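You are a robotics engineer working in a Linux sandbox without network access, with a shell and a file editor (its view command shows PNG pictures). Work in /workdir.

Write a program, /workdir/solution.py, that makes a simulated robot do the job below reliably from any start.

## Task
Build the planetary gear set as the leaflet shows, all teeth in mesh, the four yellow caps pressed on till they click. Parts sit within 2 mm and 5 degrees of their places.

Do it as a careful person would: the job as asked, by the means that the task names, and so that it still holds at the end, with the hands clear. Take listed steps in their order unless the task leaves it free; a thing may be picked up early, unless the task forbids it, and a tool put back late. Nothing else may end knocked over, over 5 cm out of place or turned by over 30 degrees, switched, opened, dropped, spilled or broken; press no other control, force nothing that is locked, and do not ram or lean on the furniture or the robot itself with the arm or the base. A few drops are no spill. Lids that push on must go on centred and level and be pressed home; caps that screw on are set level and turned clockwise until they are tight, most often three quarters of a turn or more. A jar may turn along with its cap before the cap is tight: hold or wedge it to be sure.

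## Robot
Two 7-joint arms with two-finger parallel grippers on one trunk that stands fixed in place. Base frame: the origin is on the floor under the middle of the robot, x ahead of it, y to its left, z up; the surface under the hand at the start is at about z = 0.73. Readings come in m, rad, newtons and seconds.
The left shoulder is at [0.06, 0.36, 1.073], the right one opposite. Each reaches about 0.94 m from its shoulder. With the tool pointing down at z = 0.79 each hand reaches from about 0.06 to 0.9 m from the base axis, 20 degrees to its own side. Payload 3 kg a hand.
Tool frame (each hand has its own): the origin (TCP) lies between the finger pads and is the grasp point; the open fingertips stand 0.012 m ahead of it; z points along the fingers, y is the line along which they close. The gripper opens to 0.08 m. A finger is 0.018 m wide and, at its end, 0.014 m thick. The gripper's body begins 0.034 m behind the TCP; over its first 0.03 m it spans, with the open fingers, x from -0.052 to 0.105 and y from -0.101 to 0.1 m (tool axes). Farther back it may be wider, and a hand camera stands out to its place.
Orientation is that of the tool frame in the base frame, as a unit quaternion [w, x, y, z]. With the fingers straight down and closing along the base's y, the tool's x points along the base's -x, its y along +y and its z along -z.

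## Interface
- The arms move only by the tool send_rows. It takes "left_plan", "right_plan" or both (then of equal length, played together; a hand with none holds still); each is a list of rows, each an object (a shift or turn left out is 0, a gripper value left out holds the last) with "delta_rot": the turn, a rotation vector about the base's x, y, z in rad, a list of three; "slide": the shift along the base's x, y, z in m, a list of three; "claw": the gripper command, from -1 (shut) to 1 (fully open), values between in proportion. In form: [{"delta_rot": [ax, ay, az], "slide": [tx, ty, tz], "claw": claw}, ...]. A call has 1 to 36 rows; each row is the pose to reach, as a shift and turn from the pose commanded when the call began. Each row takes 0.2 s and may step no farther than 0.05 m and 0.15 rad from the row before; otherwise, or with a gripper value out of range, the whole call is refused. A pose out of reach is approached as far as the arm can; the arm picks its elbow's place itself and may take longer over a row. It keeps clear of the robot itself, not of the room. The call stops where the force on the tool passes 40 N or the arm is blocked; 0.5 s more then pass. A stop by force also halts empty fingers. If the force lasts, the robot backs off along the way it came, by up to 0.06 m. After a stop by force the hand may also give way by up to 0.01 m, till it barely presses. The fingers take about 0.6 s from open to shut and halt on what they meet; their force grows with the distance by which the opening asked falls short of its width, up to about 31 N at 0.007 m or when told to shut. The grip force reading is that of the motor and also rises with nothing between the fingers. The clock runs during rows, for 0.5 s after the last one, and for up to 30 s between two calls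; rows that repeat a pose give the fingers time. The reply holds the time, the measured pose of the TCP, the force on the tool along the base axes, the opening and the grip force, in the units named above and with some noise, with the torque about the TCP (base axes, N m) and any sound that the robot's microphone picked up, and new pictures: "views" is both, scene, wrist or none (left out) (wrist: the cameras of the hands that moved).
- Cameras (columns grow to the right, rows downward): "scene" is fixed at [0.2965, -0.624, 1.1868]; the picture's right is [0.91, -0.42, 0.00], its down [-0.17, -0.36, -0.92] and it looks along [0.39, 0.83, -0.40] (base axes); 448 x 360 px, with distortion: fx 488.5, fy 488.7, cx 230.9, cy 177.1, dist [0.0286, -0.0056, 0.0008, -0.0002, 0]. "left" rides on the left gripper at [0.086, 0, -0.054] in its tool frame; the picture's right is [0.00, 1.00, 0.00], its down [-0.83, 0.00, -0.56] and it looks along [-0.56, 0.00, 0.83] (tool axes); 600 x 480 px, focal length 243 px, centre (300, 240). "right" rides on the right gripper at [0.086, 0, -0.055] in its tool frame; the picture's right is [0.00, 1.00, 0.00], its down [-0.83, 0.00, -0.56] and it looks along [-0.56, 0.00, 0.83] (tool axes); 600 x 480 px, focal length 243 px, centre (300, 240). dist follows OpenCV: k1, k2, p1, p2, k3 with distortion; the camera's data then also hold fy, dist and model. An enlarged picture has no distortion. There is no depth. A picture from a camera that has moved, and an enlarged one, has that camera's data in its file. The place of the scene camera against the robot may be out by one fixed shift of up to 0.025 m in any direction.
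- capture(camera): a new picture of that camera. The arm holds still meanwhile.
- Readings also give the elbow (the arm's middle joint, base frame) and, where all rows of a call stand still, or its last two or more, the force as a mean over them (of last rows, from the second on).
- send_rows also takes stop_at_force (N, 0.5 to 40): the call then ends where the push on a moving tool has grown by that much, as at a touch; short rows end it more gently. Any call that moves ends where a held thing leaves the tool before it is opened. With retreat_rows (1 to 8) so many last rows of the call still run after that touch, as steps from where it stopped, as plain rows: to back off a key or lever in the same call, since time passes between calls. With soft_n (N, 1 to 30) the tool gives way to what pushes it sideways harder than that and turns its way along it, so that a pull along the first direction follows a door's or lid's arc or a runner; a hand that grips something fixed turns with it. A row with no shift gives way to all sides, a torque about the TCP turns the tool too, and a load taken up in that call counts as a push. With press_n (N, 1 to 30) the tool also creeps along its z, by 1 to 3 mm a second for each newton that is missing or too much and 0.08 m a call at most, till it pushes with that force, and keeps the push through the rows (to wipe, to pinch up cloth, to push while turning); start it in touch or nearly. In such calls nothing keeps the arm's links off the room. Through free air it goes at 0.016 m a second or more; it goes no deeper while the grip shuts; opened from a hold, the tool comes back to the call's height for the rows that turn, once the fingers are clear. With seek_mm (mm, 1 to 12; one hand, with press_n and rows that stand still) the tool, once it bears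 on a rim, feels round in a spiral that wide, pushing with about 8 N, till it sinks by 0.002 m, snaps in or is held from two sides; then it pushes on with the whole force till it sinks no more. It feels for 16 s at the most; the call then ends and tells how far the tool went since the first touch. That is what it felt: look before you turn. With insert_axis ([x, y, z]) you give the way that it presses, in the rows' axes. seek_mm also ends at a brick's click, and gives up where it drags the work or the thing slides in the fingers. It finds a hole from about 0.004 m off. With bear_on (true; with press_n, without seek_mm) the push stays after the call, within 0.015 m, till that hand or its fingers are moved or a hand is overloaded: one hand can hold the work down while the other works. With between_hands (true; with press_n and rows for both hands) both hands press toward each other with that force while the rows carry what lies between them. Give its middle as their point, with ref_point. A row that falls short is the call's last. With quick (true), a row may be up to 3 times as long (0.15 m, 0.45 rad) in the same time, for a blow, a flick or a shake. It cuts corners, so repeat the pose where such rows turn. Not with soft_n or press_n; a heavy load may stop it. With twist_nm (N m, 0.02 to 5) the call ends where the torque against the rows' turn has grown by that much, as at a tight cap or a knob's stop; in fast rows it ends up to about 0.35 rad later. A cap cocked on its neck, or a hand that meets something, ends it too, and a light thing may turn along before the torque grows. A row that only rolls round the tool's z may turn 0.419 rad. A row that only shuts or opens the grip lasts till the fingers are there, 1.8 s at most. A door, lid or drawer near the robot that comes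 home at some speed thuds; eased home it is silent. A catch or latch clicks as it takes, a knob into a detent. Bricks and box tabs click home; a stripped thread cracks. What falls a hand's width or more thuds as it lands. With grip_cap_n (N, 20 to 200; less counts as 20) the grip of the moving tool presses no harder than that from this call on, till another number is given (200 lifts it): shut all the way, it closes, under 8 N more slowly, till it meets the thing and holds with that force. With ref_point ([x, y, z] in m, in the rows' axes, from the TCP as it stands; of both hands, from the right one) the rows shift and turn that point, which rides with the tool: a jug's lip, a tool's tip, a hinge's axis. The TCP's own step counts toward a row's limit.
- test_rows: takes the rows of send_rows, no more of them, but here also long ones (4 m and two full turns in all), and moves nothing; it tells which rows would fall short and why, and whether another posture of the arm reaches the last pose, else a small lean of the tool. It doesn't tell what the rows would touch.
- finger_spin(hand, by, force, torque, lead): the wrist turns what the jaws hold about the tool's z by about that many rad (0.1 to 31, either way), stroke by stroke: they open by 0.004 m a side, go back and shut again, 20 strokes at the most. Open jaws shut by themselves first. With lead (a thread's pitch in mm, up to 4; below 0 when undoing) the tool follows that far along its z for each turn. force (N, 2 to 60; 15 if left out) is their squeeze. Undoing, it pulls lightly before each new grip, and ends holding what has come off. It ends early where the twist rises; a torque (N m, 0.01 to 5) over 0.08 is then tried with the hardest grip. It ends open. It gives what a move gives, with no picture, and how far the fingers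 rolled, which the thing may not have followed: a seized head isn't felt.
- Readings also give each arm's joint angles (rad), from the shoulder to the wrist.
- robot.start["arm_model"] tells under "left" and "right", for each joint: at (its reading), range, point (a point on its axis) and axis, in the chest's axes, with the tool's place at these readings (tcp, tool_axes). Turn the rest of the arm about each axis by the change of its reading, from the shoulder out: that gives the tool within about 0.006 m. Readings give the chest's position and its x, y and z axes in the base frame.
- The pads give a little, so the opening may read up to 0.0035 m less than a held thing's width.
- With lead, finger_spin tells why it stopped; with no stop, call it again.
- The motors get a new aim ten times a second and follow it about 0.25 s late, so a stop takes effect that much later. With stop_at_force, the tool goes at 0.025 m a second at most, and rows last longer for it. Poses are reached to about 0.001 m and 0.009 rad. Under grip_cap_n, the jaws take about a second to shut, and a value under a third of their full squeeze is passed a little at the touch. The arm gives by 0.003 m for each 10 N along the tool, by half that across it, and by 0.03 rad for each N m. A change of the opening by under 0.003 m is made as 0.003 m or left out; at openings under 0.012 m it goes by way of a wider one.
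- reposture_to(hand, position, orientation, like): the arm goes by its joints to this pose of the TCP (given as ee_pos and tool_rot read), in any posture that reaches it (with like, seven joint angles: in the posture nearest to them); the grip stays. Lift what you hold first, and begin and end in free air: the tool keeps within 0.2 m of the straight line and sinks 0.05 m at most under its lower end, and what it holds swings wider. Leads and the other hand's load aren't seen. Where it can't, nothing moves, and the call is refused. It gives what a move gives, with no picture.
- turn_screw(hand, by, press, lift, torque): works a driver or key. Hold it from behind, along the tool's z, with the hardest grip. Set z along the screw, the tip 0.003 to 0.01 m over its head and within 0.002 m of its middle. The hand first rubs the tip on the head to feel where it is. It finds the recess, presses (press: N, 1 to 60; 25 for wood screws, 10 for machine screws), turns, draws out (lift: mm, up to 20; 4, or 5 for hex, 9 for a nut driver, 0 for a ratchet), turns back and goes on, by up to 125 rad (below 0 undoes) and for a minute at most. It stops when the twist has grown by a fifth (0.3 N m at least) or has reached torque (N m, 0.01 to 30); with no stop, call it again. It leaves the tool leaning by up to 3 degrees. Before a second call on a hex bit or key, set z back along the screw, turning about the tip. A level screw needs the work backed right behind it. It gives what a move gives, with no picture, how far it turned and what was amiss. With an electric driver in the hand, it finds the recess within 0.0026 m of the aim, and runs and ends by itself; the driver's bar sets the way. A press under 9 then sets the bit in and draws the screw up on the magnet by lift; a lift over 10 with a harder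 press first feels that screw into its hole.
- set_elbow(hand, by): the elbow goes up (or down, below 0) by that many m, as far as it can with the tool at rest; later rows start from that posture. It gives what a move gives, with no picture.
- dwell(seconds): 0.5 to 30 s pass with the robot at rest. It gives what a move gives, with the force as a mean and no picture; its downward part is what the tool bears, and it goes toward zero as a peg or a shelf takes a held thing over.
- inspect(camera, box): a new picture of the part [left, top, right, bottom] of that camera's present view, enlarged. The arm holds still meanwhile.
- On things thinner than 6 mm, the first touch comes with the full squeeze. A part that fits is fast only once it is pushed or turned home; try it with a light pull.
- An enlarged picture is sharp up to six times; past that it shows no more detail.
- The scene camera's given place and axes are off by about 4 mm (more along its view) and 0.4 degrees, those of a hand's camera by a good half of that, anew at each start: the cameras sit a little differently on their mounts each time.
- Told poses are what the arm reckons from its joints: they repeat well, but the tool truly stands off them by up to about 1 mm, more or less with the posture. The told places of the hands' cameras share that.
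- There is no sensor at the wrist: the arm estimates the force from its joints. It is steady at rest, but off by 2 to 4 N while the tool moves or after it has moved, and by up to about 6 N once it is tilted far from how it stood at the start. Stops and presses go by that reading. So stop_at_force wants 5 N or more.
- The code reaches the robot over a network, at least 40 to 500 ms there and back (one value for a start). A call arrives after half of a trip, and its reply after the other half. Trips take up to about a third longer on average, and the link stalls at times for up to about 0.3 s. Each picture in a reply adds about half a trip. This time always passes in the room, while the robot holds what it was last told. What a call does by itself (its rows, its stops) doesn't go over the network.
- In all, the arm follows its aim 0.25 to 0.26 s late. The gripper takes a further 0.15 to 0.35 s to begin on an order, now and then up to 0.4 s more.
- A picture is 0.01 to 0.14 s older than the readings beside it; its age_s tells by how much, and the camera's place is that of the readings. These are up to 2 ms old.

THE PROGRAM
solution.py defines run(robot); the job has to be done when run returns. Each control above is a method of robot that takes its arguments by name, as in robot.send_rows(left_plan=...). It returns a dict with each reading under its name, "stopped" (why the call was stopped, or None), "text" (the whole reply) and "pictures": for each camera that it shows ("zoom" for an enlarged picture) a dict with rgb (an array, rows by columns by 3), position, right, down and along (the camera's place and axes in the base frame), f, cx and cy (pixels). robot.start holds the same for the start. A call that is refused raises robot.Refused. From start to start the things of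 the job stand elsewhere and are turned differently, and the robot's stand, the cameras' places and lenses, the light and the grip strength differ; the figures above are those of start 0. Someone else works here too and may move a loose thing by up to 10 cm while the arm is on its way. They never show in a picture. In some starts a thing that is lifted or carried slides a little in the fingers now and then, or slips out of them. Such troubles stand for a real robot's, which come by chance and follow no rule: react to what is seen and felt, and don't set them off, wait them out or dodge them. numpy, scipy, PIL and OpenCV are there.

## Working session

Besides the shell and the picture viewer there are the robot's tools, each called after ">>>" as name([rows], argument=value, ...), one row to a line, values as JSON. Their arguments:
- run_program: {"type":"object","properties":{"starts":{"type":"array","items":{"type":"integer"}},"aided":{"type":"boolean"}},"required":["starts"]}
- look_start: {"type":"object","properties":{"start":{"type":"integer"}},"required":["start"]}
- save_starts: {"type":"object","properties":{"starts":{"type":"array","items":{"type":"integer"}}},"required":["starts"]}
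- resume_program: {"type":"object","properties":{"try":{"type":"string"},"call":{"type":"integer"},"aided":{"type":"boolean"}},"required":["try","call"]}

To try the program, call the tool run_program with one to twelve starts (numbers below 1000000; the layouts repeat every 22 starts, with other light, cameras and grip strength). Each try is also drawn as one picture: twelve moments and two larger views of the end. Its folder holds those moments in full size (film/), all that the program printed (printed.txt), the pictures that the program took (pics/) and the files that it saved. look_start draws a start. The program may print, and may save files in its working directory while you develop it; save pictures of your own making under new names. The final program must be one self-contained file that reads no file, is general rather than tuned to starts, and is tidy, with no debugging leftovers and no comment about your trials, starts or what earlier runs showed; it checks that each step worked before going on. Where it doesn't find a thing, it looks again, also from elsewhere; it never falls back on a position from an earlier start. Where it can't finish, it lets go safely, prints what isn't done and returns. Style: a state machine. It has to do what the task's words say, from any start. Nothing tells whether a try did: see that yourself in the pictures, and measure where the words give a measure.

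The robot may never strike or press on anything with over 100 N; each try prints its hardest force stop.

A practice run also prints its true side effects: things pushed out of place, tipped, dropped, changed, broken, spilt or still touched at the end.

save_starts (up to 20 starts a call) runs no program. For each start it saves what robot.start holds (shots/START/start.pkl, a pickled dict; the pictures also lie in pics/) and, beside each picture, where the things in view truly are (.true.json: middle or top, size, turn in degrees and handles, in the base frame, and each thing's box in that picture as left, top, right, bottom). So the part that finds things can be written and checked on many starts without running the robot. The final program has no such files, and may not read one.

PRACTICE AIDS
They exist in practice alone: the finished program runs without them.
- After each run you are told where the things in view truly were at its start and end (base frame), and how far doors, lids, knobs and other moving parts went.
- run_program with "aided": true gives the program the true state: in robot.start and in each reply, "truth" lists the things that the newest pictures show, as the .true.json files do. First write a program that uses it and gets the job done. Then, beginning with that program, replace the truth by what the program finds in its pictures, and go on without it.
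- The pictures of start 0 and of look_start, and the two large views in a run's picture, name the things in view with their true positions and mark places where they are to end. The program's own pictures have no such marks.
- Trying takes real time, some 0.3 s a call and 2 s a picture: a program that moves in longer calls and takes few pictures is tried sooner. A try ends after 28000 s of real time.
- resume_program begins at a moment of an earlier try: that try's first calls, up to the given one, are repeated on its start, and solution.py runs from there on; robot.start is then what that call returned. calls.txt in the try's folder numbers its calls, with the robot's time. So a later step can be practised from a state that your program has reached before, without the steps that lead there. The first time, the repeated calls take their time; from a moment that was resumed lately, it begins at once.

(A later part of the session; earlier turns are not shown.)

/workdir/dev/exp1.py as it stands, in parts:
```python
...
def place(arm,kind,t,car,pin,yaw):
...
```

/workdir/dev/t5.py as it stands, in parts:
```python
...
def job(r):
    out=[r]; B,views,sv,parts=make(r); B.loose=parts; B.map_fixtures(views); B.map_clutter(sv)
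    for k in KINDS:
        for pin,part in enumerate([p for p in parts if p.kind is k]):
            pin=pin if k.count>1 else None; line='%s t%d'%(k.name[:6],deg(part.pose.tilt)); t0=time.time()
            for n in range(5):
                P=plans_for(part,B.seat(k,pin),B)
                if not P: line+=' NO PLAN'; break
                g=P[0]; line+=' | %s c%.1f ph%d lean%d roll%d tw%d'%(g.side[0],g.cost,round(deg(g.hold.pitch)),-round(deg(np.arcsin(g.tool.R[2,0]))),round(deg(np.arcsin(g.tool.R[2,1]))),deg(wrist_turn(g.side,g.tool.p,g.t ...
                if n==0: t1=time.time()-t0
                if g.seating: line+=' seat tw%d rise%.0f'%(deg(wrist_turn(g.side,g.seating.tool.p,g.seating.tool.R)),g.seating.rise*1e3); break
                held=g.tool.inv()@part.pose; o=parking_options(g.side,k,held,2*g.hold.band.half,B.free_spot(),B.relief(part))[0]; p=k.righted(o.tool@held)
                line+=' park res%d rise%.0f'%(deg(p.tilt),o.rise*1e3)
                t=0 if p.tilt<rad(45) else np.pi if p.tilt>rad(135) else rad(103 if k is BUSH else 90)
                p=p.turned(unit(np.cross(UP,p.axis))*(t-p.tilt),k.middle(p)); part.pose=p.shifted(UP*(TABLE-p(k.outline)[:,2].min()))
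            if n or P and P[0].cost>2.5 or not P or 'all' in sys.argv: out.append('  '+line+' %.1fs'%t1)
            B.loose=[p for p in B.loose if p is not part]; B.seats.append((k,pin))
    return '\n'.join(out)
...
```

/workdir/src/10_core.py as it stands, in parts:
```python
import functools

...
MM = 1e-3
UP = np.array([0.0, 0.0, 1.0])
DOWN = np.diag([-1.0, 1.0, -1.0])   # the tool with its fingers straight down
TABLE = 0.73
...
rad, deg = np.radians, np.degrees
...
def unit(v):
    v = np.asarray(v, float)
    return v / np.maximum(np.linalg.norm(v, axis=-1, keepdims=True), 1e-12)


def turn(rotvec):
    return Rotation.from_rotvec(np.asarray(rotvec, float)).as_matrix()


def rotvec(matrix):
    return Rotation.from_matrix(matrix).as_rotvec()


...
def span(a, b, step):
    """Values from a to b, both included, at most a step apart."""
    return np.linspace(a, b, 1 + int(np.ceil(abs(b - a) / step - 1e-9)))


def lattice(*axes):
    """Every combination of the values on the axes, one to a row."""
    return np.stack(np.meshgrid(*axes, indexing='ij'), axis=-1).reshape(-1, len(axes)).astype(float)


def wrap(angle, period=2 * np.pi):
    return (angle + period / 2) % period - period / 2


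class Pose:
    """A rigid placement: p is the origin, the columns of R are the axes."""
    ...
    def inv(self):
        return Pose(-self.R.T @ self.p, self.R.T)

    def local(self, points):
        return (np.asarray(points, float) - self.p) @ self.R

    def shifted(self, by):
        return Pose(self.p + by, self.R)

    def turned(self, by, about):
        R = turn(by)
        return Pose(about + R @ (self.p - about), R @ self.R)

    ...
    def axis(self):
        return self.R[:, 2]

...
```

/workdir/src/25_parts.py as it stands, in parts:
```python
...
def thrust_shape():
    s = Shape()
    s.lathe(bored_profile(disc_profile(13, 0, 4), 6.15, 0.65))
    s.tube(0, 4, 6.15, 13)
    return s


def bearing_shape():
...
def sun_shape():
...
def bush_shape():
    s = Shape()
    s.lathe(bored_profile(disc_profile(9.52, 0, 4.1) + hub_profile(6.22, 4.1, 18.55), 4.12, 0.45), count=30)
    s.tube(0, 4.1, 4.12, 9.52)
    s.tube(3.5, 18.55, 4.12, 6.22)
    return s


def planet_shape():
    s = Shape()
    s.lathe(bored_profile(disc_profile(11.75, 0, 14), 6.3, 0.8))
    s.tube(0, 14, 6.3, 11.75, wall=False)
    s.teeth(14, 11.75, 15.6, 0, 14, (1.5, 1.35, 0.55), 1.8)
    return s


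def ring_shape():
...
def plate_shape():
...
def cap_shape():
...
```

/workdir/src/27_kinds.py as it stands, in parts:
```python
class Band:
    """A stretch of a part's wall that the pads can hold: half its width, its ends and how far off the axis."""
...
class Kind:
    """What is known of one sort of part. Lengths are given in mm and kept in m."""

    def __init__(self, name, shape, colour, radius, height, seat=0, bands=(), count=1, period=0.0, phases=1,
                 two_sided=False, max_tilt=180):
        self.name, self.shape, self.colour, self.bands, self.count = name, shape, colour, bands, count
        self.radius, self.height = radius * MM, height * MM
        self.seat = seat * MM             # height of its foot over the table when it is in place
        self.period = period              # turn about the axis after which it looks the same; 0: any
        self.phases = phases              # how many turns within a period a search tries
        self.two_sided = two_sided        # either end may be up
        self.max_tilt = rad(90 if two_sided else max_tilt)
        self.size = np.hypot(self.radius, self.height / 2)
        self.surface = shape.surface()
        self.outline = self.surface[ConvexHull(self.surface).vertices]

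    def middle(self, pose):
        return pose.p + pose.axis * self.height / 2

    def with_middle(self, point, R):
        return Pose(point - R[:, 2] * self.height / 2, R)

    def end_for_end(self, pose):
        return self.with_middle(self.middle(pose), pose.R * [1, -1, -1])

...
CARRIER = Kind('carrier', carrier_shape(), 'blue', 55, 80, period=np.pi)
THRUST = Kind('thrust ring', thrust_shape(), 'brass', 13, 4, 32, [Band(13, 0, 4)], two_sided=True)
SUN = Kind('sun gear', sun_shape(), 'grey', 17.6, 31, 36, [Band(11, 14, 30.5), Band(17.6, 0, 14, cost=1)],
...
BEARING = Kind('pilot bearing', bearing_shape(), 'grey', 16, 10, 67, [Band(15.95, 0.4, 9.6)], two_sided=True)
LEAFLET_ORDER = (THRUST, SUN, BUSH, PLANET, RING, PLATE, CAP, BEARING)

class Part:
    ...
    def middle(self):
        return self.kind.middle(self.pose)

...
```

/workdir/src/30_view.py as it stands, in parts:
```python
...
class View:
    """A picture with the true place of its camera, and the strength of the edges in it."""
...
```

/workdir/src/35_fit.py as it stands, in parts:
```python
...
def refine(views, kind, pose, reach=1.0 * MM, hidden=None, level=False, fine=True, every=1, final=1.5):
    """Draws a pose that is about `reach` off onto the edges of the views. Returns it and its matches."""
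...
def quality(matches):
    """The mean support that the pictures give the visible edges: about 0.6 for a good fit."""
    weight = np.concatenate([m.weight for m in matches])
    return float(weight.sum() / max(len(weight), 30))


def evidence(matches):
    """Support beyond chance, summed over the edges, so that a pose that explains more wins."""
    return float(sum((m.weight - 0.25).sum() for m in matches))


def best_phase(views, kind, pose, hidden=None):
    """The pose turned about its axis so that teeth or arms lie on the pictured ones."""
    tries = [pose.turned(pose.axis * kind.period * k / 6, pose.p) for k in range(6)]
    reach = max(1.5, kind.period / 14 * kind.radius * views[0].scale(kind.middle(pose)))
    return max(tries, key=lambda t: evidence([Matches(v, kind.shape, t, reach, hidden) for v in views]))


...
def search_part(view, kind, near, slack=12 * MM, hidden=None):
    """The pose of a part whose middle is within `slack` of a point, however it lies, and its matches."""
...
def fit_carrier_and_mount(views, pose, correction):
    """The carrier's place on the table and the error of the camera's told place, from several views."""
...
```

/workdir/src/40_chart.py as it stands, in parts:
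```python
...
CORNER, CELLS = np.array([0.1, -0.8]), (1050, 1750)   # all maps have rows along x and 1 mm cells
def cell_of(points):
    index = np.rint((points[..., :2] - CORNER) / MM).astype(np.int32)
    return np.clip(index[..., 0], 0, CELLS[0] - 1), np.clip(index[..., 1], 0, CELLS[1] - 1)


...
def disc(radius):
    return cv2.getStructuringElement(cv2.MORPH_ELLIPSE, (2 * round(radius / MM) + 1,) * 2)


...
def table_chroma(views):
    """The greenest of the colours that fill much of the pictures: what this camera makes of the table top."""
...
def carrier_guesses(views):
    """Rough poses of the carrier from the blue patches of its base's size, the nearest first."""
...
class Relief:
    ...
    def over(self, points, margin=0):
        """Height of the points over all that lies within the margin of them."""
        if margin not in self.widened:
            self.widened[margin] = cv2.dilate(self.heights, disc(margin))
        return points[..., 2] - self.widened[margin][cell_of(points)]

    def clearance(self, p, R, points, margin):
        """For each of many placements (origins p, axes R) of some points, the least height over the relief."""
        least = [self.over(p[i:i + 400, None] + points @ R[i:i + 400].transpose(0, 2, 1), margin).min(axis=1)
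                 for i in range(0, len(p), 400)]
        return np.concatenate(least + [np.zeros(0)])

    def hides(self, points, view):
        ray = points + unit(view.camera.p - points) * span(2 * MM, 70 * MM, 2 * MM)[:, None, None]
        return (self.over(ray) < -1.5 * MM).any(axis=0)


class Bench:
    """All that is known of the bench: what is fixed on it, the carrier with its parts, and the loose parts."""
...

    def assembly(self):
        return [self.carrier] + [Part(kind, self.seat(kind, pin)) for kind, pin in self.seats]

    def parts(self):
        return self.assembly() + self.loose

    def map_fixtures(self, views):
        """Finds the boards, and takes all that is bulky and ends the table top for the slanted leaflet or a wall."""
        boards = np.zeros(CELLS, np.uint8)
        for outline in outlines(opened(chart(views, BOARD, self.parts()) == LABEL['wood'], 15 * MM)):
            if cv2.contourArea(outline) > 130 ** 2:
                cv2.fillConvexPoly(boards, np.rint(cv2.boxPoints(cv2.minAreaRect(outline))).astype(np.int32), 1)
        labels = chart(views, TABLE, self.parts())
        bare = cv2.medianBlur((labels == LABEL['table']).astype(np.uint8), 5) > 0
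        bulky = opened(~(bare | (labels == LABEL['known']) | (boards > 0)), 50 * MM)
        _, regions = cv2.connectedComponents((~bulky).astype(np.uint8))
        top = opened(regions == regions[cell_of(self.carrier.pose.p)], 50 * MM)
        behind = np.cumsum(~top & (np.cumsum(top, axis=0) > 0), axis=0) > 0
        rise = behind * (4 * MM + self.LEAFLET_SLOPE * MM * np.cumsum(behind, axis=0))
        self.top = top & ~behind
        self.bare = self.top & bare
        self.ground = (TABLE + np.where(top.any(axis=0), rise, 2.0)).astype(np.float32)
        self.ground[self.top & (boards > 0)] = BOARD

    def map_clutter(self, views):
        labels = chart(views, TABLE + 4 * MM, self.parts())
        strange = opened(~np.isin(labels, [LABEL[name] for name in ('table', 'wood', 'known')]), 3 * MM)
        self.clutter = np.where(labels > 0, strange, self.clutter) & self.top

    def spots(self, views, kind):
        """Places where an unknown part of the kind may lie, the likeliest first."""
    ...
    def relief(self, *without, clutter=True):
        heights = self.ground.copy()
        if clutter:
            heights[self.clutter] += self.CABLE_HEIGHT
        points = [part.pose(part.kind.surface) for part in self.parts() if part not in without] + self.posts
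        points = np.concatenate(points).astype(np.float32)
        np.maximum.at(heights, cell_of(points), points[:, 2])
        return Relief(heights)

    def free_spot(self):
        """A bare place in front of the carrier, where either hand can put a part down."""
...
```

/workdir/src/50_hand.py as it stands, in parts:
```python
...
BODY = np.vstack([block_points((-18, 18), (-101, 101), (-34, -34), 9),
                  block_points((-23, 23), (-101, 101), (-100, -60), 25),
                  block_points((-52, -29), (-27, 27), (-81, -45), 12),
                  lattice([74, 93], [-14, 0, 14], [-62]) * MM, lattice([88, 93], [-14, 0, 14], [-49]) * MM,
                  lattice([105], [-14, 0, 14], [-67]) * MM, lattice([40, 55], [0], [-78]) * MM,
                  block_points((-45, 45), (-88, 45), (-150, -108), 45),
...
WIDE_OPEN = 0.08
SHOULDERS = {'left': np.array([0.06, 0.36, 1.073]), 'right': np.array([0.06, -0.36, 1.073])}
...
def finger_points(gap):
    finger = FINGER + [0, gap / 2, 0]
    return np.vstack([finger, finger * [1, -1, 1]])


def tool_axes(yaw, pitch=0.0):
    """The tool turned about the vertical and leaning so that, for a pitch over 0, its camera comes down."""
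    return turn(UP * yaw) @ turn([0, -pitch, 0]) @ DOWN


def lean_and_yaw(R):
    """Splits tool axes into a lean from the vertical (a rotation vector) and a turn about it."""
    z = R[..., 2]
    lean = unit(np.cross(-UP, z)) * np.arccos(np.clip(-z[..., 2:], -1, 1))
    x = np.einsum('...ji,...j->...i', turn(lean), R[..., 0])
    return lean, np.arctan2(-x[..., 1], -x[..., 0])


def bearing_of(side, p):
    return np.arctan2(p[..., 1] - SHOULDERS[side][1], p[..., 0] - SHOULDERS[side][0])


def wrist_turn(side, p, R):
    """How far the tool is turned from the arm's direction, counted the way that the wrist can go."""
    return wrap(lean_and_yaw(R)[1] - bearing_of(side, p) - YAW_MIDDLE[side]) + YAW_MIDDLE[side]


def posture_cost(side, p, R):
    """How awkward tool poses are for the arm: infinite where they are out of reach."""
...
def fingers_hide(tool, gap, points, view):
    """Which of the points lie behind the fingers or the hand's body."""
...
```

View /tmp/a.png

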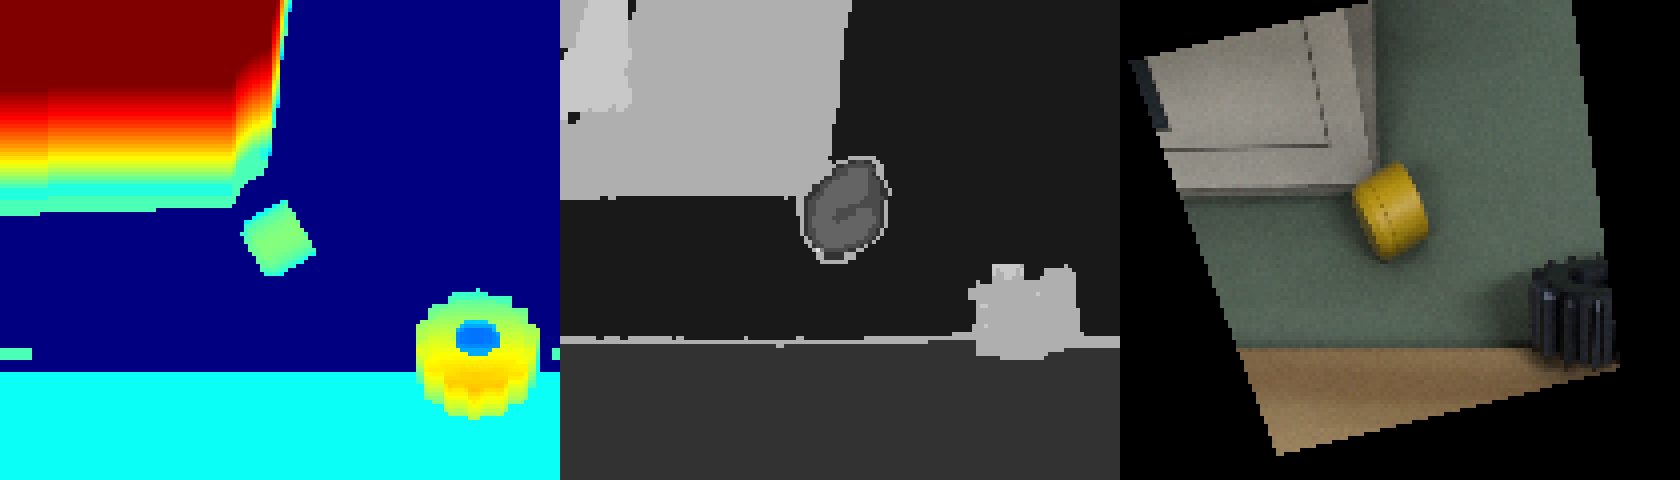

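```bash
cd /workdir && python3 - <<'E'
s=open('src/40_chart.py').read()
s=s.replace("rise = behind * (4 * MM + self","rise = behind * (8 * MM + self")
s=s.replace("""('table', 'wood', 'known')]), 3 * MM)""","""('table', 'wood', 'known')]), 5 * MM)""")
s=s.replace('''        """Height of the points over all that lies within the margin of them."""
        if margin not in self.widened:
            self.widened[margin] = cv2.dilate(self.heights, disc(margin))
''','''        """Height of the points over all that lies within the margin of them; below 0, edges don't count."""
        if margin not in self.widened:
            self.widened[margin] = (cv2.dilate if margin > 0 else cv2.erode)(self.heights, disc(abs(margin)))
''')
s=s.replace("np.concatenate(points).astype(np.float32)","np.concatenate(points + [np.zeros((1, 3))]).astype(np.float32)")
s=s.replace('''    def assembly(self):
        return [self.carrier] + [Part(kind, self.seat(kind, pin)) for kind, pin in self.seats]

    def parts(self):
        return self.assembly() + self.loose
''','''    def parts(self):
        return [self.carrier] + [Part(kind, self.seat(kind, pin)) for kind, pin in self.seats] + self.loose

    def next_seat(self):
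        """The kind of part that the leaflet wants next, and its pin (None for the middle)."""
        pins = sorted(range(4), key=lambda pin: -self.seat(BUSH, pin).p[0])
        steps = [(kind, pin) for kind in LEAFLET_ORDER for pin in (pins if kind.count > 1 else [None])]
        return next((step for step in steps if step not in self.seats), (None, None))

    def missing(self):
        """The kinds of which not all parts are known, the largest first."""
        kinds = [part.kind for part in self.parts()]
        return sorted((kind for kind in LEAFLET_ORDER if kinds.count(kind) < kind.count), key=lambda kind: -kind.size)

    def add_loose(self, part):
        self.loose.append(part)
        if part.kind is THRUST and not self.posts and part.pose.p[2] > self.ground[cell_of(part.pose.p)] + 4 * MM:
            grid = lattice(span(-11, 11, 1), span(-11, 11, 1), [0]) * MM
            r = np.linalg.norm(grid, axis=1)
            self.posts = [part.pose.p + grid[r < 11 * MM], part.pose.p + grid[r < 5 * MM] + UP * THRUST.height]
''')
open('src/40_chart.py','w').write(s)

s=open('src/27_kinds.py').read()
s=s.replace("radius, height, seat=0, bands=()","radius, height, seat=0, entry=0, bands=()")
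s=s.replace("        self.period = period ","        self.entry = entry * MM           # height of the top of what it is threaded on\n        self.period = period ")
a=s.index("THRUST = "); b=s.index("LEAFLET_ORDER")
s=s[:a]+'''THRUST = Kind('thrust ring', thrust_shape(), 'brass', 13, 4, 32, 80, [Band(13, 0, 4)], two_sided=True)
SUN = Kind('sun gear', sun_shape(), 'grey', 17.6, 31, 36, 80, [Band(11, 14, 30.5), Band(17.6, 0, 14, cost=1)],
           period=np.pi / 8)
BUSH = Kind('bush', bush_shape(), 'copper', 9.52, 18.55, 32, 63, [Band(6.22, 4.1, 18.1), Band(9.52, 0, 4.1, cost=2)],
            count=4)
PLANET = Kind('planet gear', planet_shape(), 'grey', 15.6, 14, 36, 63, [Band(15.6, 1.5, 12.5)], count=4,
              period=np.pi / 7, phases=4, two_sided=True)
RING = Kind('ring gear', ring_shape(), 'grey', 52, 29.75, 32, 63,
            [Band(1.93, 18, 29.5, 50.07), Band(1.93, 18, 29.5, -50.07)], period=np.pi / 22, max_tilt=30)
PLATE = Kind('carrier plate', plate_shape(), 'red', 38.5, 15, 50, 67, [Band(16.5, 4.8, 15)],
             period=np.pi / 2, phases=12, max_tilt=35)
CAP = Kind('cap', cap_shape(), 'yellow', 7.5, 13, 55.5, 63, [Band(7.5, 0.4, 11)], count=4)
BEARING = Kind('pilot bearing', bearing_shape(), 'grey', 16, 10, 67, 80, [Band(15.95, 0.4, 9.6)], two_sided=True)
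'''+s[b:]
open('src/27_kinds.py','w').write(s)
E
cat > src/55_plan.py <<'E'
# ---------------------------------------------------------------- planning how to take and set down a part

LEANS = rad(np.arange(-50, 31, 5))   # pitches of the tool at which it can work on the table


def remaining_tilt(kind, held, leans):
    """The tilt that a held part has when the tool is pitched by each of the leans."""
    upward = -np.sin(leans) * held.axis[0] - np.cos(leans) * held.axis[2]
    return np.arccos(np.clip(np.abs(upward) if kind.two_sided else upward, -1, 1))


def tilt_cost(tilt):
    """What remains to be done for a part that is let go at this tilt: it tips upright, lies down or stays."""
    return np.interp(deg(tilt), [0, 15, 28, 45, 75, 90, 105, 120, 135, 180], [0, 0.2, 1, 4, 4, 4, 4.4, 5.5, 8, 8])


class Hold:
    """One way to hold a part: its pose in the tool's frame, its width there, and the widest that the fingers pass."""

    def __init__(self, kind, pose, width, widest, cost):
        self.pose, self.width, self.widest, self.cost = pose, width, widest, cost
        self.pitch = np.arccos(np.clip(-pose.axis[2], -1, 1))   # of the tool, when the part is upright
        self.parking_cost = 3.5 + tilt_cost(remaining_tilt(kind, pose, LEANS)).min()


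def holds_by_band(kind, band):
    length = band.high - band.low
    pad = lattice(span(-10.5, 10.5, 3), [0], span(-10, 13.5, 3)) * MM
    for pitch, across, depth in lattice(np.arange(-175, 181, 5), [-6, -3, 0, 3, 6], np.arange(2, 13, 1.5)):
        R = turn([0, rad(pitch), 0]) @ DOWN
        pose = Pose([across * MM, band.offset, depth * MM] - R[:, 2] * (band.low + band.high) / 2, R)
        x, _, z = pose(np.outer(np.linspace(band.low, band.high, 21), UP)).T
        contact = length * np.mean((np.abs(x) < 8 * MM) & (z > -5 * MM) & (z < 11.5 * MM))
        x, _, z = pose.local(pad).T
        on_wider_piece = band.half < 0.9 * kind.radius and ((z > 0) & (z < band.low) & (np.abs(x) < kind.radius)).any()
        if contact > min(0.6 * length, 4.5 * MM) and not on_wider_piece and rad(abs(pitch) - 55) < kind.max_tilt:
            widest = kind.radius if abs(pitch) > 35 and kind.max_tilt > np.pi / 2 else band.half
            cost = band.cost + 2 * max(0, 1 - contact / min(length, 11 * MM)) + 0.4 * (across / 6) ** 2
            yield Hold(kind, pose, 2 * band.half, 2 * widest, cost)


def holds_by_ends(kind):
    for sign, across, depth in lattice([-1, 1], [-8, -4, 0, 4, 8], [4, 6, 8, 10, 12]):
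        pose = kind.with_middle(np.array([across, 0, depth]) * MM, turn([sign * np.pi / 2, 0, 0]))
        yield Hold(kind, pose, kind.height, kind.height, 0.5 + (across / 8) ** 2 + (max(depth - 5, 0) / 6) ** 2)


@functools.lru_cache(maxsize=None)
def holds_of(kind):
    holds = [hold for band in kind.bands for hold in holds_by_band(kind, band)]
    return holds + (list(holds_by_ends(kind)) if kind.max_tilt >= np.pi / 2 else [])


def opening(width, play):
    return max(width + 2 * play, 12.5 * MM)


def tools_around(target, spins, held):
    """Tool poses (origins, axes) that put a held part at the target, for each spin about the part's axis."""
    R = target.R @ turn(np.outer(spins, UP)) @ held.R.T
    return target.p - R @ held.p, R


def way_in(R):
    """The direction, as nearly upward as may be, from which open fingers come without touching the part."""
    closing = R[..., 1]
    return unit(UP - closing * closing[..., 2:])


def crowding(relief, p, R, gap, approach=()):
    """How far hand poses must rise to be clear of the relief, and a cost for how close they come to it."""
    fingers = finger_points(gap)
    rise = np.maximum(0.8 * MM - relief.clearance(p, R, fingers, 1 * MM),
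                      1.5 * MM - relief.clearance(p, R, BODY, 4 * MM)).clip(0)
    cost = np.full(len(p), np.inf)
    near = rise < 7 * MM
    p, R = p[near] + np.outer(rise[near], UP), R[near]
    close = relief.clearance(p, R, fingers, 2 * MM)
    cost[near] = (0.3 * (close < 2 * MM) + 0.5 * (close < 0) + 0.3 * (relief.clearance(p, R, fingers, 5 * MM) < 0)
                  + 0.5 * (relief.clearance(p, R, BODY, 12 * MM) < 0))
    for back in approach:
        cost[near] += np.where(relief.clearance(p + back * way_in(R), R, fingers, 1 * MM) < 0.8 * MM, np.inf, 0)
    return rise, cost


@dataclasses.dataclass
class Option:
    """A pose for one hand, with its opening and what it costs."""
    cost: float
    side: str
    tool: Pose
    gap: float = WIDE_OPEN
    rise: float = 0.0       # how far above the pose the hand has to let go
    hold: Hold = None
    spin: float = 0.0
    direct: bool = False    # whether a grasp leads straight on to the part's seat


def ranked(cost, side, p, R, gap=WIDE_OPEN, rise=None):
    return [Option(cost[i], side, Pose(p[i], R[i]), gap, 0.0 if rise is None else rise[i])
            for i in np.argsort(cost) if np.isfinite(cost[i])]


def grasp_options(side, part, relief):
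    """All the ways in which this hand can take the part where it lies."""
    kind, target = part.kind, part.pose
    if kind is PLATE:
        spins = rad(np.arange(0, 360, 15))
    else:
        level = np.cross(UP, target.axis) if np.sin(target.tilt) > 0.035 else np.cross(UP, target.p - SHOULDERS[side])
        spins = rad(np.arange(0, 360, 10)) + np.arctan2(-level @ target.R[:, 0], level @ target.R[:, 1])
    holds, found = [], []
    for hold in holds_of(kind):
        p, R = tools_around(target, spins, hold.pose)
        fits = (R[:, 2, 0] > -np.sin(rad(36))) & (R[:, 2, 2] < -np.cos(rad(53))) & (np.abs(R[:, 2, 1]) < 0.4)
        holds += [hold] * fits.sum()
        found.append((spins[fits], p[fits], R[fits]))
    spin, p, R = (np.concatenate(column) for column in zip(*found))
    cost = posture_cost(side, p, R) + [hold.cost for hold in holds] + 8 * R[:, 2, 1] ** 2 + 0.6 * R[:, 2, 0] ** 2
    options = []
    for play, extra in ((3.5 * MM, 0), (2 * MM, 0.6)):
        gaps = np.array([opening(hold.widest, play) for hold in holds])
        for gap in np.unique(gaps):
            index = np.flatnonzero((gaps == gap) & np.isfinite(cost))
            index = index[relief.clearance(p[index], R[index], finger_points(gap)[::7], 1 * MM) > 0]
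            rise, crowded = crowding(relief, p[index], R[index], gap, (6 * MM, 15 * MM))
            clear = (rise == 0) & np.isfinite(crowded)
            options += [Option(cost[i] + extra + c, side, Pose(p[i], R[i]), gap, hold=holds[i], spin=spin[i])
                        for i, c in zip(index[clear], crowded[clear])]
    return options


def seating_options(side, kind, held, width, seat, relief):
    """All the ways in which this hand can put the held part on its seat, the best first."""
    pitch = np.arccos(np.clip(-held.axis[2], -1, 1))
    if pitch > rad(27):
        return []
    spins = rad(np.arange(0, 360, 7.5)) - np.arctan2(held.R[1, 0], held.R[1, 1])
    p, R = tools_around(seat, np.arange(4) * np.pi / 2 if kind is PLATE else spins, held)
    gap = opening(width, 2.5 * MM)
    rise, crowded = crowding(relief, p, R, gap)
    cost = posture_cost(side, p, R) + crowded + 0.15 * rise / MM + (pitch / rad(13)) ** 2
    return ranked(np.where((rise > 0) & (kind is CAP), np.inf, cost), side, p, R, gap, rise)


def parking_options(side, kind, held, widest, spot, relief):
    """All the ways in which this hand can put the held part down at the spot, the best first."""
    fine = span(LEANS[0], LEANS[-1], rad(1))
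    leans = np.unique([*LEANS, fine[np.argmin(remaining_tilt(kind, held, fine))]])
    lean, yaw = lattice(leans, rad(np.arange(0, 360, 15))).T
    R = tool_axes(yaw, lean)
    p = spot - R @ kind.middle(held)
    p[:, 2] = spot[2] - (held(kind.outline) @ R[:, 2].T).min(axis=0)
    gap = opening(widest, 4.5 * MM)
    rise, crowded = crowding(relief, p, R, gap)
    cost = (posture_cost(side, p, R) + crowded + 0.4 * rise / MM + 0.3 * lean ** 2
            + tilt_cost(remaining_tilt(kind, held, lean)))
    return ranked(cost, side, p, R, gap, rise)


def plans_for(part, seat, relief):
    """Grasps of the part, the best first. Each leads on to the seat, or else to the table for a better grasp."""
    plans = []
    for side in SHOULDERS:
        seating_cost = {}
        for grasp in grasp_options(side, part, relief):
            hold, spin = grasp.hold, round(grasp.spin % (np.pi / 2), 3) if part.kind is PLATE else 0.0
            if (hold, spin) not in seating_cost:
                seatings = seating_options(side, part.kind, hold.pose @ Pose(R=turn(UP * -spin)), hold.width, seat, relief)
                seating_cost[hold, spin] = seatings[0].cost if seatings else np.inf
            grasp.direct = seating_cost[hold, spin] < hold.parking_cost
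            grasp.cost += min(seating_cost[hold, spin], hold.parking_cost)
            plans.append(grasp)
    return sorted(plans, key=lambda plan: plan.cost)


def view_options(arm, point, distance, relief, yaws=None, pitches=(-15, 0, 15, 30), angles=(12, 25, 38), avoid=()):
    """Poses from which the hand's camera sees the point steeply, from about the distance and not as in `avoid`."""
    if yaws is None:
        yaws = bearing_of(arm.side, point) + rad(np.arange(-120, 121, 30))
    yaw, pitch, angle, factor = lattice(yaws, rad(pitches), rad(angles), [1, 1.2, 1.45, 1.75, 2.1]).T
    R = tool_axes(yaw, pitch)
    ray = R[:, :, 2] * np.cos(angle)[:, None] - R[:, :, 0] * np.sin(angle)[:, None]
    p = point - ray * (distance * factor)[:, None] - R @ arm.mount.p
    cost = (posture_cost(arm.side, p, R) + ((pitch + angle) / rad(40)) ** 2 + 3 * np.log(factor) + pitch ** 2
            + 0.1 * np.abs(wrap(yaw - lean_and_yaw(arm.pose.R)[1])))
    for earlier in avoid:
        cost += 3 * np.exp(-np.sum((ray - unit(point - earlier)) ** 2, axis=1) / 0.15)
    cost[relief.clearance(p, R, arm.hand_points(WIDE_OPEN), 10 * MM) < 15 * MM] = np.inf
    return ranked(cost, arm.side, p, R)


E
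python3 - <<'E'
s=open('/workdir/src/50_hand.py').read()
s=s.replace("return turn(UP * yaw) @ turn([0, -pitch, 0]) @ DOWN","return turn(np.multiply.outer(yaw, UP)) @ turn(np.multiply.outer(pitch, [0, -1, 0])) @ DOWN")
open('/workdir/src/50_hand.py','w').write(s)
E
sed -i 's/^import functools$/import dataclasses\nimport functools/' src/10_core.py
cat > src/60_arm.py <<'E'
# ---------------------------------------------------------------- one arm with its camera

class Trouble(Exception):
    """A move did not go as planned."""


def camera_pose(picture):
    u, _, vt = np.linalg.svd(np.array([picture['right'], picture['down'], picture['along']]).T)
    return Pose(picture['position'], u @ vt)


class Arm:
    FREE_ROWS = 300   # rows of the picture that the fingers never reach

    def __init__(self, robot, side):
        self.robot, self.side = robot, side
        self.read(robot.start)
        picture = robot.start['pictures'][side]
        self.f, self.size = picture['f'], np.array(picture['rgb'].shape[1::-1])
        self.mount = self.pose.inv() @ camera_pose(picture)
        self.correction = Pose()      # the camera's true place in its told frame
        self.table_chroma = None
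        self.load = None              # points of a held part, in the tool's frame
        self.rest = Pose([0.38, SHOULDERS[side][1], 1.03], DOWN)

    def read(self, reply):
        w, x, y, z = reply[self.side + '_tool_rot']
        self.pose = Pose(reply[self.side + '_ee_pos'], Rotation.from_quat([x, y, z, w]).as_matrix())
        self.gap = reply[self.side + '_finger_gap']

    def hand_points(self, gap):
        return np.vstack([finger_points(gap), BODY] + ([] if self.load is None else [self.load]))

    def rows(self, poses, gap=None):
        rows = [{'slide': (pose.p - self.pose.p).tolist(), 'delta_rot': rotvec(pose.R @ self.pose.R.T).tolist()}
                for pose in poses]
        claw = {} if gap is None else {'claw': float(np.clip(2 * gap / WIDE_OPEN - 1, -1, 1))}
        return {self.side + '_plan': [{**row, **claw} for row in rows]}

    def move(self, *poses, pace=0.03, gap=None, **options):
        """Goes straight from pose to pose, `pace` metres to a row. Returns the last reply."""
        poses = list(poses)
        while poses:
            steps, last = [], self.pose
            while poses and len(steps) < 36 and np.linalg.norm(rotvec(last.R @ self.pose.R.T)) < 2.5:
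                shift, spin = poses[0].p - last.p, rotvec(poses[0].R @ last.R.T)
                count = np.ceil(max(np.linalg.norm(shift) / pace, np.linalg.norm(spin) / min(0.14, 12 * pace)))
                last = poses.pop(0) if count <= 1 else Pose(last.p + shift / count, turn(spin / count) @ last.R)
                steps.append(last)
            reply = self.robot.send_rows(**self.rows(steps, gap), **options)
            self.read(reply)
            log_move(self, steps[-1], reply, options)  #dev
            if reply['stopped'] or np.linalg.norm(self.pose.p - steps[-1].p) > 0.03:
                break
        return reply

    def set_gap(self, gap):
        self.move(self.pose, gap=gap)

    def rise(self, by, direction=UP):
        self.move(self.pose.shifted(by * direction), pace=0.01)

    def route(self, goal, relief):
        """Poses that lead up, across just clear of the relief and down to the goal; None if there is no way."""
        ends = (self.pose, goal)
        leans = np.array([lean_and_yaw(end.R)[0] for end in ends])
        yaws = [wrist_turn(self.side, end.p, end.R) + bearing_of(self.side, end.p) for end in ends]
        turning = abs(yaws[1] - yaws[0]) + np.linalg.norm(leans[1] - leans[0])
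        count = 1 + int(max(np.linalg.norm(goal.p - self.pose.p) / 0.035, turning / 0.12))
        share = np.linspace(0, 1, 4 * count + 1)
        p = self.pose.p + np.outer(share, goal.p - self.pose.p)
        R = turn(leans[0] + np.outer(share, leans[1] - leans[0])) @ tool_axes(yaws[0] + share * (yaws[1] - yaws[0]))
        lack = 12 * MM - relief.clearance(p, R, self.hand_points(self.gap), 8 * MM)
        level = np.max(p[:, 2] + lack, where=lack > 0, initial=0)
        if level > 1.1:
            return None
        p[:, 2] = np.maximum(p[:, 2], level)
        poses = [Pose(*place) for place in zip(p[::4], R[::4])]
        up = poses[:1] * 2 if level > self.pose.p[2] else []
        down = poses[-1:] + [goal] if level > goal.p[2] else []
        return up + poses[1:] + down

    def can_follow(self, poses):
        poses = poses[::-(1 + len(poses) // 36)][::-1]
        text = self.robot.test_rows(**self.rows(poses))['text']
        if 'short' in text: log('   test', text[:200])  #dev
        return 'short' not in text

    def follow(self, poses, gap=None):
        """Travels through free air, and raises Trouble if something is in the way."""
        reply = self.move(*poses, pace=0.04, gap=gap)
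        if not reply['stopped'] and np.linalg.norm(self.pose.p - poses[-1].p) > 3 * MM:
            reply = self.move(poses[-1])
        if reply['stopped']:
            raise Trouble(reply['stopped'])

    def picture(self, left, top, height):
        box = [int(left), int(top), int(left + height * 5 // 4), int(top + height)]
        picture = self.robot.inspect(camera=self.side, box=box)['pictures']['zoom']
        view = View(picture['rgb'], picture['f'], (picture['cx'] - 0.5, picture['cy'] - 0.5), camera_pose(picture),
                    self.correction, self.table_chroma)
        self.pose = view.told @ self.mount.inv()
        log_view(self, view)  #dev
        return view

    def look(self, point, radius):
        """An enlarged picture of all within the radius of the point."""
        seen = (self.pose @ self.mount @ self.correction).local(point)
        half = np.clip(self.f * radius * np.linalg.norm(seen) / seen[2] ** 2, 40, self.size[1] / 2) // 4 * 4
        corner = self.size / 2 + self.f * seen[:2] / seen[2] - [1.25 * half, half]
        return self.picture(*np.clip(corner, 0, self.size - [2.5 * half, 2 * half]), 2 * half)

    def look_wide(self, full=False):
        """A picture of what lies in front of the fingers: enlarged, or at the camera's full width."""
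        if not full:
            return self.picture((self.size[0] - 1.25 * self.FREE_ROWS) / 2, 0, self.FREE_ROWS)
        view = self.picture(0, 0, self.size[1])
        view.rgb = view.rgb[:self.FREE_ROWS]
        return view

    def hidden_by(self, *things):
        """A test for the points that the hand, or any of these reliefs and parts, hides in a picture just taken."""
        tool, gap = self.pose, self.gap
        return lambda points, view: np.any([fingers_hide(tool, gap, points, view)]
                                           + [thing.hides(points, view) for thing in things], axis=0)


E
cat > src/70_job.py <<'E'
# ---------------------------------------------------------------- the job

GOOD_FIT = 0.45


class GiveUp(Exception):
    """The job cannot be finished."""


def resting(part, view, relief):
    """A slender part's distance is poorly seen: slides it along the line of sight onto what it rests on."""
    if part.kind.height < part.kind.radius:
        return part
    ray = unit(part.middle - view.camera.p)
    hover = relief.over(part.pose(part.kind.surface), -4 * MM).min()
    excess = hover - np.clip(hover, -0.6 * MM, 0.6 * MM)
    return Part(part.kind, part.pose.shifted(ray * excess / max(-ray[2], 0.4))) if abs(hover) < 7 * MM else part


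class Job:
    """A state machine: each state is a method that returns the next one."""

    TRIES_PER_SEAT = 12

    def __init__(self, robot):
        self.arms = {side: Arm(robot, side) for side in SHOULDERS}
        self.arm = self.arms['left']   # the one at work; the other one rests
        self.bench = Bench()
        self.kind = self.pin = None    # the seat that is being filled
        self.part = self.grasp = None  # the part for it, and how it is taken
        self.held = None               # its pose in the tool's frame while it is held
        self.last_seen = None
        self.tries = self.doubts = 0
        self.clicked = False

    def run(self, state):
        while state:
            log_state(self, state)  #dev
            try:
                state = state()
            except Trouble as trouble:
                print('Trouble:', trouble)
                state = self.recover

    # ---- moving and looking

    def use(self, side):
        if self.arm.side != side:
            self.go_to_rest()
            self.arm = self.arms[side]

    def go_to_rest(self):
        if np.linalg.norm(self.arm.pose.p - self.arm.rest.p) > 0.01:
            self.arm.follow(self.arm.route(self.arm.rest, self.bench.relief()) or [self.arm.rest])

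    def go_to_first(self, options, relief, ahead=lambda option: [option.tool]):
        """Of some options, goes to the first pose of the first one whose poses the arm can all reach."""
        refused = []
        for option in options:
            if any(other.side == option.side and np.trace(other.tool.R.T @ option.tool.R) > 2.85 for other in refused):
                continue
            self.use(option.side)
            first, *rest = ahead(option)
            route = self.arm.route(first, relief)
            if route and self.arm.can_follow(route + rest):
                self.arm.follow(route)
                return option
            refused.append(option)
            if len(refused) > 15:
                break
        return None

    def go_and_face(self, point, distance, side=None, **wishes):
        """Takes a camera to where it sees the point well. Tells whether there is such a place."""
        relief = self.bench.relief()
        options = []
        for arm in [self.arms[side]] if side else self.arms.values():
            options += view_options(arm, point, distance, relief, **wishes)[:60]
        options.sort(key=lambda option: option.cost + 0.5 * (option.side != self.arm.side))
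        return self.go_to_first(options, relief) is not None

    def wide_views(self, points):
        return [self.arm.look_wide() for point in points
                if self.go_and_face(point, 0.27, yaws=rad([-30, 0, 30]), pitches=(-10, 0, 10, 20), angles=(20,))]

    def tiles(self, rows):
        """Points on the table whose wide views cover these rows of it, from left to right."""
        columns = CORNER[1] + MM * np.flatnonzero(self.bench.top[cell_of(self.bench.carrier.pose.p)[0]])
        return [np.array([x, y, TABLE]) for k, y in enumerate(span(columns[-1] - 0.2, columns[0] + 0.2, 0.23))
                for x in rows[::1 if k % 2 else -1]]

    def examine(self, point, kinds, slack=14 * MM, looks=2):
        """The part of one of these kinds that lies near the point, or None."""
        size, eyes = max(kind.size for kind in kinds), []
        relief = self.bench.relief(clutter=False)
        for _ in range(looks):
            if not self.go_and_face(point, 0.15 + size / 2, avoid=eyes):
                break
            view = self.arm.look(point, size + slack + 3 * MM)
            eyes.append(view.camera.p)
            hidden = self.arm.hidden_by(relief)
            fits = [(kind, *search_part(view, kind, point, slack + size / 8, hidden)) for kind in kinds]
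            log('   examine', point * 1e3, [(k.name, round(quality(m), 2), round(evidence(m))) for k, _, m in fits])  #dev
            kind, pose, matches = max(fits, key=lambda fit: quality(fit[2]))
            part = resting(Part(kind, pose), view, relief)
            hover = relief.over(part.pose(kind.surface), -4 * MM).min()
            log_fit(view, kind, pose, matches, 'examine hover %.1f' % (hover * 1e3))  #dev
            if quality(matches) > GOOD_FIT and -4 * MM < hover < 35 * MM:
                return part
            if quality(matches) < 0.3:
                break
        return None

    def take_stock(self, views):
        """Looks closely at every spot in the views that may be a part that is still missing."""
        bench, tried = self.bench, []
        for kind in bench.missing():
            for point in bench.spots(views, kind)[:kind.count + 8]:
                alike = [other for other in bench.missing() if other.colour == kind.colour
                         and other.size < 2 * kind.size and kind.size < 2 * other.size]
                taken = [part.middle for part in bench.loose if part.kind is not RING] + tried
                if kind in alike and all(np.linalg.norm((point - other)[:2]) > 13 * MM for other in taken):
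                    part = self.examine(point, alike)
                    if part and all(np.linalg.norm(part.middle - other.middle) > 6 * MM for other in bench.parts()):
                        bench.add_loose(part)
                    tried.append(point)
            if kind.colour != 'grey' or kind is RING:
                tried = []

    def find_carrier(self, views):
        """Finds the carrier in wide views and fits it in a close one."""
        bench = self.bench
        for guess in carrier_guesses(views):
            former = bench.carrier.pose.yaw
            bench.carrier.pose = guess.turned(UP * -wrap(guess.yaw - former, np.pi / 2), guess.p)
            bench.carrier.pose = guess.turned(UP * (former + wrap(guess.yaw - former, np.pi / 2) - guess.yaw), guess.p)
            if self.go_and_face(bench.carrier.middle, 0.2, self.arm.side):
                view = self.arm.look(bench.carrier.middle, 0.1)
                hidden = self.arm.hidden_by(bench.relief(bench.carrier, clutter=False))
                pose = bench.carrier.pose
                fits = [refine([view], CARRIER, pose.turned(UP * angle, pose.p), 7 * MM, hidden, level=True)
                        for angle in (0, np.pi / 2)]
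                bench.carrier.pose, matches = max(fits, key=lambda fit: evidence(fit[1]))
                log_fit(view, CARRIER, bench.carrier.pose, matches, 'find carrier')  #dev
                if quality(matches) > 0.3:
                    return
        raise GiveUp('the carrier was not found')

    def calibrate(self):
        """Finds the true place of the working hand's camera from views of the carrier."""
        arm, carrier = self.arm, self.bench.carrier
        ahead = 0.6 * bearing_of(arm.side, carrier.pose.p)
        views = []
        for round_of_views in (((-52, 0), (0, -15), (52, 0)), ((25, 15), (-25, 15))):
            for yaw, pitch in round_of_views:
                yaws = ahead + rad([yaw - 10, yaw, yaw + 10])
                if self.go_and_face(carrier.middle, 0.17, arm.side, yaws=yaws, pitches=(pitch, pitch + 10)):
                    views.append(arm.look(carrier.middle, 0.075))
            if len(views) > 1:
                start = Pose([*carrier.pose.p[:2], TABLE], carrier.pose.R)
                pose, correction, support = fit_carrier_and_mount(views, start, Pose())
                log('   calibrated', arm.side, pose.p * 1e3, deg(pose.yaw), correction.p * 1e3, deg(rotvec(correction.R)), support)  #dev
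                if support > 0.35:
                    carrier.pose, arm.correction = pose, correction
                    return
        raise GiveUp('the %s camera could not be calibrated' % arm.side)

    def fit_held(self, view):
        """Updates the held part's pose in the hand from a picture. Tells whether it was seen there."""
        kind, expected = self.kind, self.arm.pose @ self.held
        hidden = self.arm.hidden_by()
        pose, matches = refine([view], kind, expected, 1.5 * MM, hidden)
        if kind.period and kind is not PLATE:
            pose, matches = refine([view], kind, best_phase([view], kind, pose, hidden), 0.5 * MM, hidden)
        if quality(matches) < GOOD_FIT:
            other = search_part(view, kind, kind.middle(expected), 10 * MM, hidden)
            pose, matches = max((pose, matches), other, key=lambda fit: evidence(fit[1]))
        if kind.two_sided and pose.axis @ expected.axis < 0:
            pose = kind.end_for_end(pose)
        log_fit(view, kind, pose, matches, 'held moved %s %.1f' % (expected.local(pose.p) * 1e3, deg(np.arccos(min(1, pose.axis @ expected.axis)))))  #dev
        if quality(matches) < 0.35:
            return False
        self.hold_at(self.arm.pose.inv() @ pose)
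        return True

    def hold_at(self, held):
        self.held = held
        self.arm.load = None if held is None else held(self.kind.outline[::1 + len(self.kind.outline) // 80])

    def check_grip(self):
        if self.arm.gap < self.grasp.hold.width - 3.6 * MM + 2 * MM * (self.kind is RING):
            raise Trouble('the %s has left the fingers' % self.kind.name)

    def let_go(self, gap):
        self.last_seen = self.kind.middle(self.arm.pose @ self.held)
        self.arm.set_gap(gap)
        self.hold_at(None)

    def height_over_seat(self, view, kind, pin):
        """How far above its seat the picture shows the part; None if it is not on its pin."""
        seat = self.bench.seat(kind, pin)
        hidden = self.arm.hidden_by(self.bench.relief(self.bench.carrier, clutter=False), self.bench.carrier)
        fits = []
        for height in span(0, kind.entry - kind.seat, 2.5 * MM):
            pose = seat.shifted(UP * height)
            if kind.period and kind is not PLATE:
                pose = best_phase([view], kind, pose, hidden)
            fits.append(refine([view], kind, pose, 1.2 * MM, hidden, every=2))
        pose, matches = max(fits, key=lambda fit: evidence(fit[1]))
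        ray = unit(kind.middle(pose) - view.camera.p)
        on_axis = pose.shifted(ray * ((seat.p - pose.p)[:2] @ ray[:2]) / (ray[:2] @ ray[:2]))
        log_fit(view, kind, pose, matches, 'seat off %s height %.2f' % ((pose.p - seat.p) * 1e3, (on_axis.p[2] - seat.p[2]) * 1e3))  #dev
        if quality(matches) < 0.3 or np.linalg.norm((pose.p - seat.p)[:2]) > 3 * MM:
            return None
        return max(on_axis.p[2] - seat.p[2], np.sin(pose.tilt) * kind.radius - MM)

    def fit_carrier(self, view, *parts):
        """Updates the carrier's pose from a picture. Tells whether it was seen about where it should be."""
        carrier = self.bench.carrier
        hidden = self.arm.hidden_by(self.bench.relief(carrier, clutter=False), *parts)
        pose, matches = refine([view], CARRIER, carrier.pose, 1.5 * MM, hidden, level=True)
        log_fit(view, CARRIER, pose, matches, 'carrier moved %s %.2f' % ((pose.p - carrier.pose.p) * 1e3, deg(pose.yaw - carrier.pose.yaw)))  #dev
        if quality(matches) > 0.3:
            carrier.pose = pose
        return quality(matches) > 0.3

    # ---- the states

    def look_around(self):
        """Finds the carrier, calibrates both cameras on it, and maps the bench and its parts."""
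        bench, overview = self.bench, {}
        for arm in self.arms.values():
            overview[arm] = []
            for pitch in (-15, 20):
                arm.follow([Pose(arm.rest.p, tool_axes(0, rad(pitch)))], gap=WIDE_OPEN)
                overview[arm].append(arm.look_wide(full=True))
            arm.follow([arm.rest])
            arm.table_chroma = table_chroma(overview[arm])
            for view in overview[arm]:
                view.table_chroma = arm.table_chroma
        views = sum(overview.values(), [])
        guesses = carrier_guesses(views)
        if not guesses:
            raise GiveUp('the carrier was not found')
        bench.carrier = Part(CARRIER, guesses[0])
        bench.map_fixtures(views)
        self.use('right')
        self.find_carrier(views)
        for side in ('right', 'left'):
            self.use(side)
            self.calibrate()
            for view in overview[self.arm]:
                view.camera = view.told @ self.arm.correction
        survey = self.wide_views(self.tiles([0.6, 0.82]))
        bench.map_fixtures(views + survey)
        self.take_stock(survey)
        bench.map_fixtures(views + survey)
        bench.map_clutter(survey)
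        log_bench(bench)  #dev
        return self.choose

    def choose(self):
        """Picks the part for the next seat and a way to take it, and brings the open hand over it."""
        bench = self.bench
        if bench.next_seat() != (self.kind, self.pin):
            (self.kind, self.pin), self.tries, self.doubts = bench.next_seat(), 0, 0
        if self.kind is None:
            return self.finish
        self.tries += 1
        if self.tries > self.TRIES_PER_SEAT:
            raise GiveUp('the %s could not be put in its place' % self.kind.name)
        parts = [part for part in bench.loose if part.kind is self.kind]
        if not parts:
            return self.search
        parts.sort(key=lambda part: (part is not self.part, round(part.pose.tilt, 1)))
        for clutter in (True, False):
            for self.part in parts:
                plans = plans_for(self.part, bench.seat(self.kind, self.pin), bench.relief(self.part, clutter=clutter))
                self.grasp = self.go_to_first(
                    plans, bench.relief(), lambda plan: [plan.tool.shifted(30 * MM * way_in(plan.tool.R)), plan.tool])
                if self.grasp:
                    log_plan(self)  #dev
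                    return self.take
        raise GiveUp('no hand can take the %s' % self.kind.name)

    def take(self):
        """Checks that the part is still there, closes the fingers on it and lifts it."""
        arm, part, kind, grasp = self.arm, self.part, self.kind, self.grasp
        arm.set_gap(grasp.gap)
        relief = self.bench.relief(part, clutter=False)
        view = arm.look(part.middle, kind.size + 6 * MM)
        pose, matches = refine([view], kind, part.pose, 2 * MM, arm.hidden_by(relief))
        seen = resting(Part(kind, pose), view, relief)
        shift = seen.middle - part.middle
        log_fit(view, kind, pose, matches, 'pregrasp shift %s' % (shift * 1e3))  #dev
        if quality(matches) > GOOD_FIT and np.linalg.norm(shift) < 4 * MM and abs(pose.axis @ part.pose.axis) > 0.99:
            part.pose, goal = seen.pose, grasp.tool.shifted(shift)
        elif self.doubts:
            goal = grasp.tool
        else:
            self.doubts, self.last_seen = 1, part.middle
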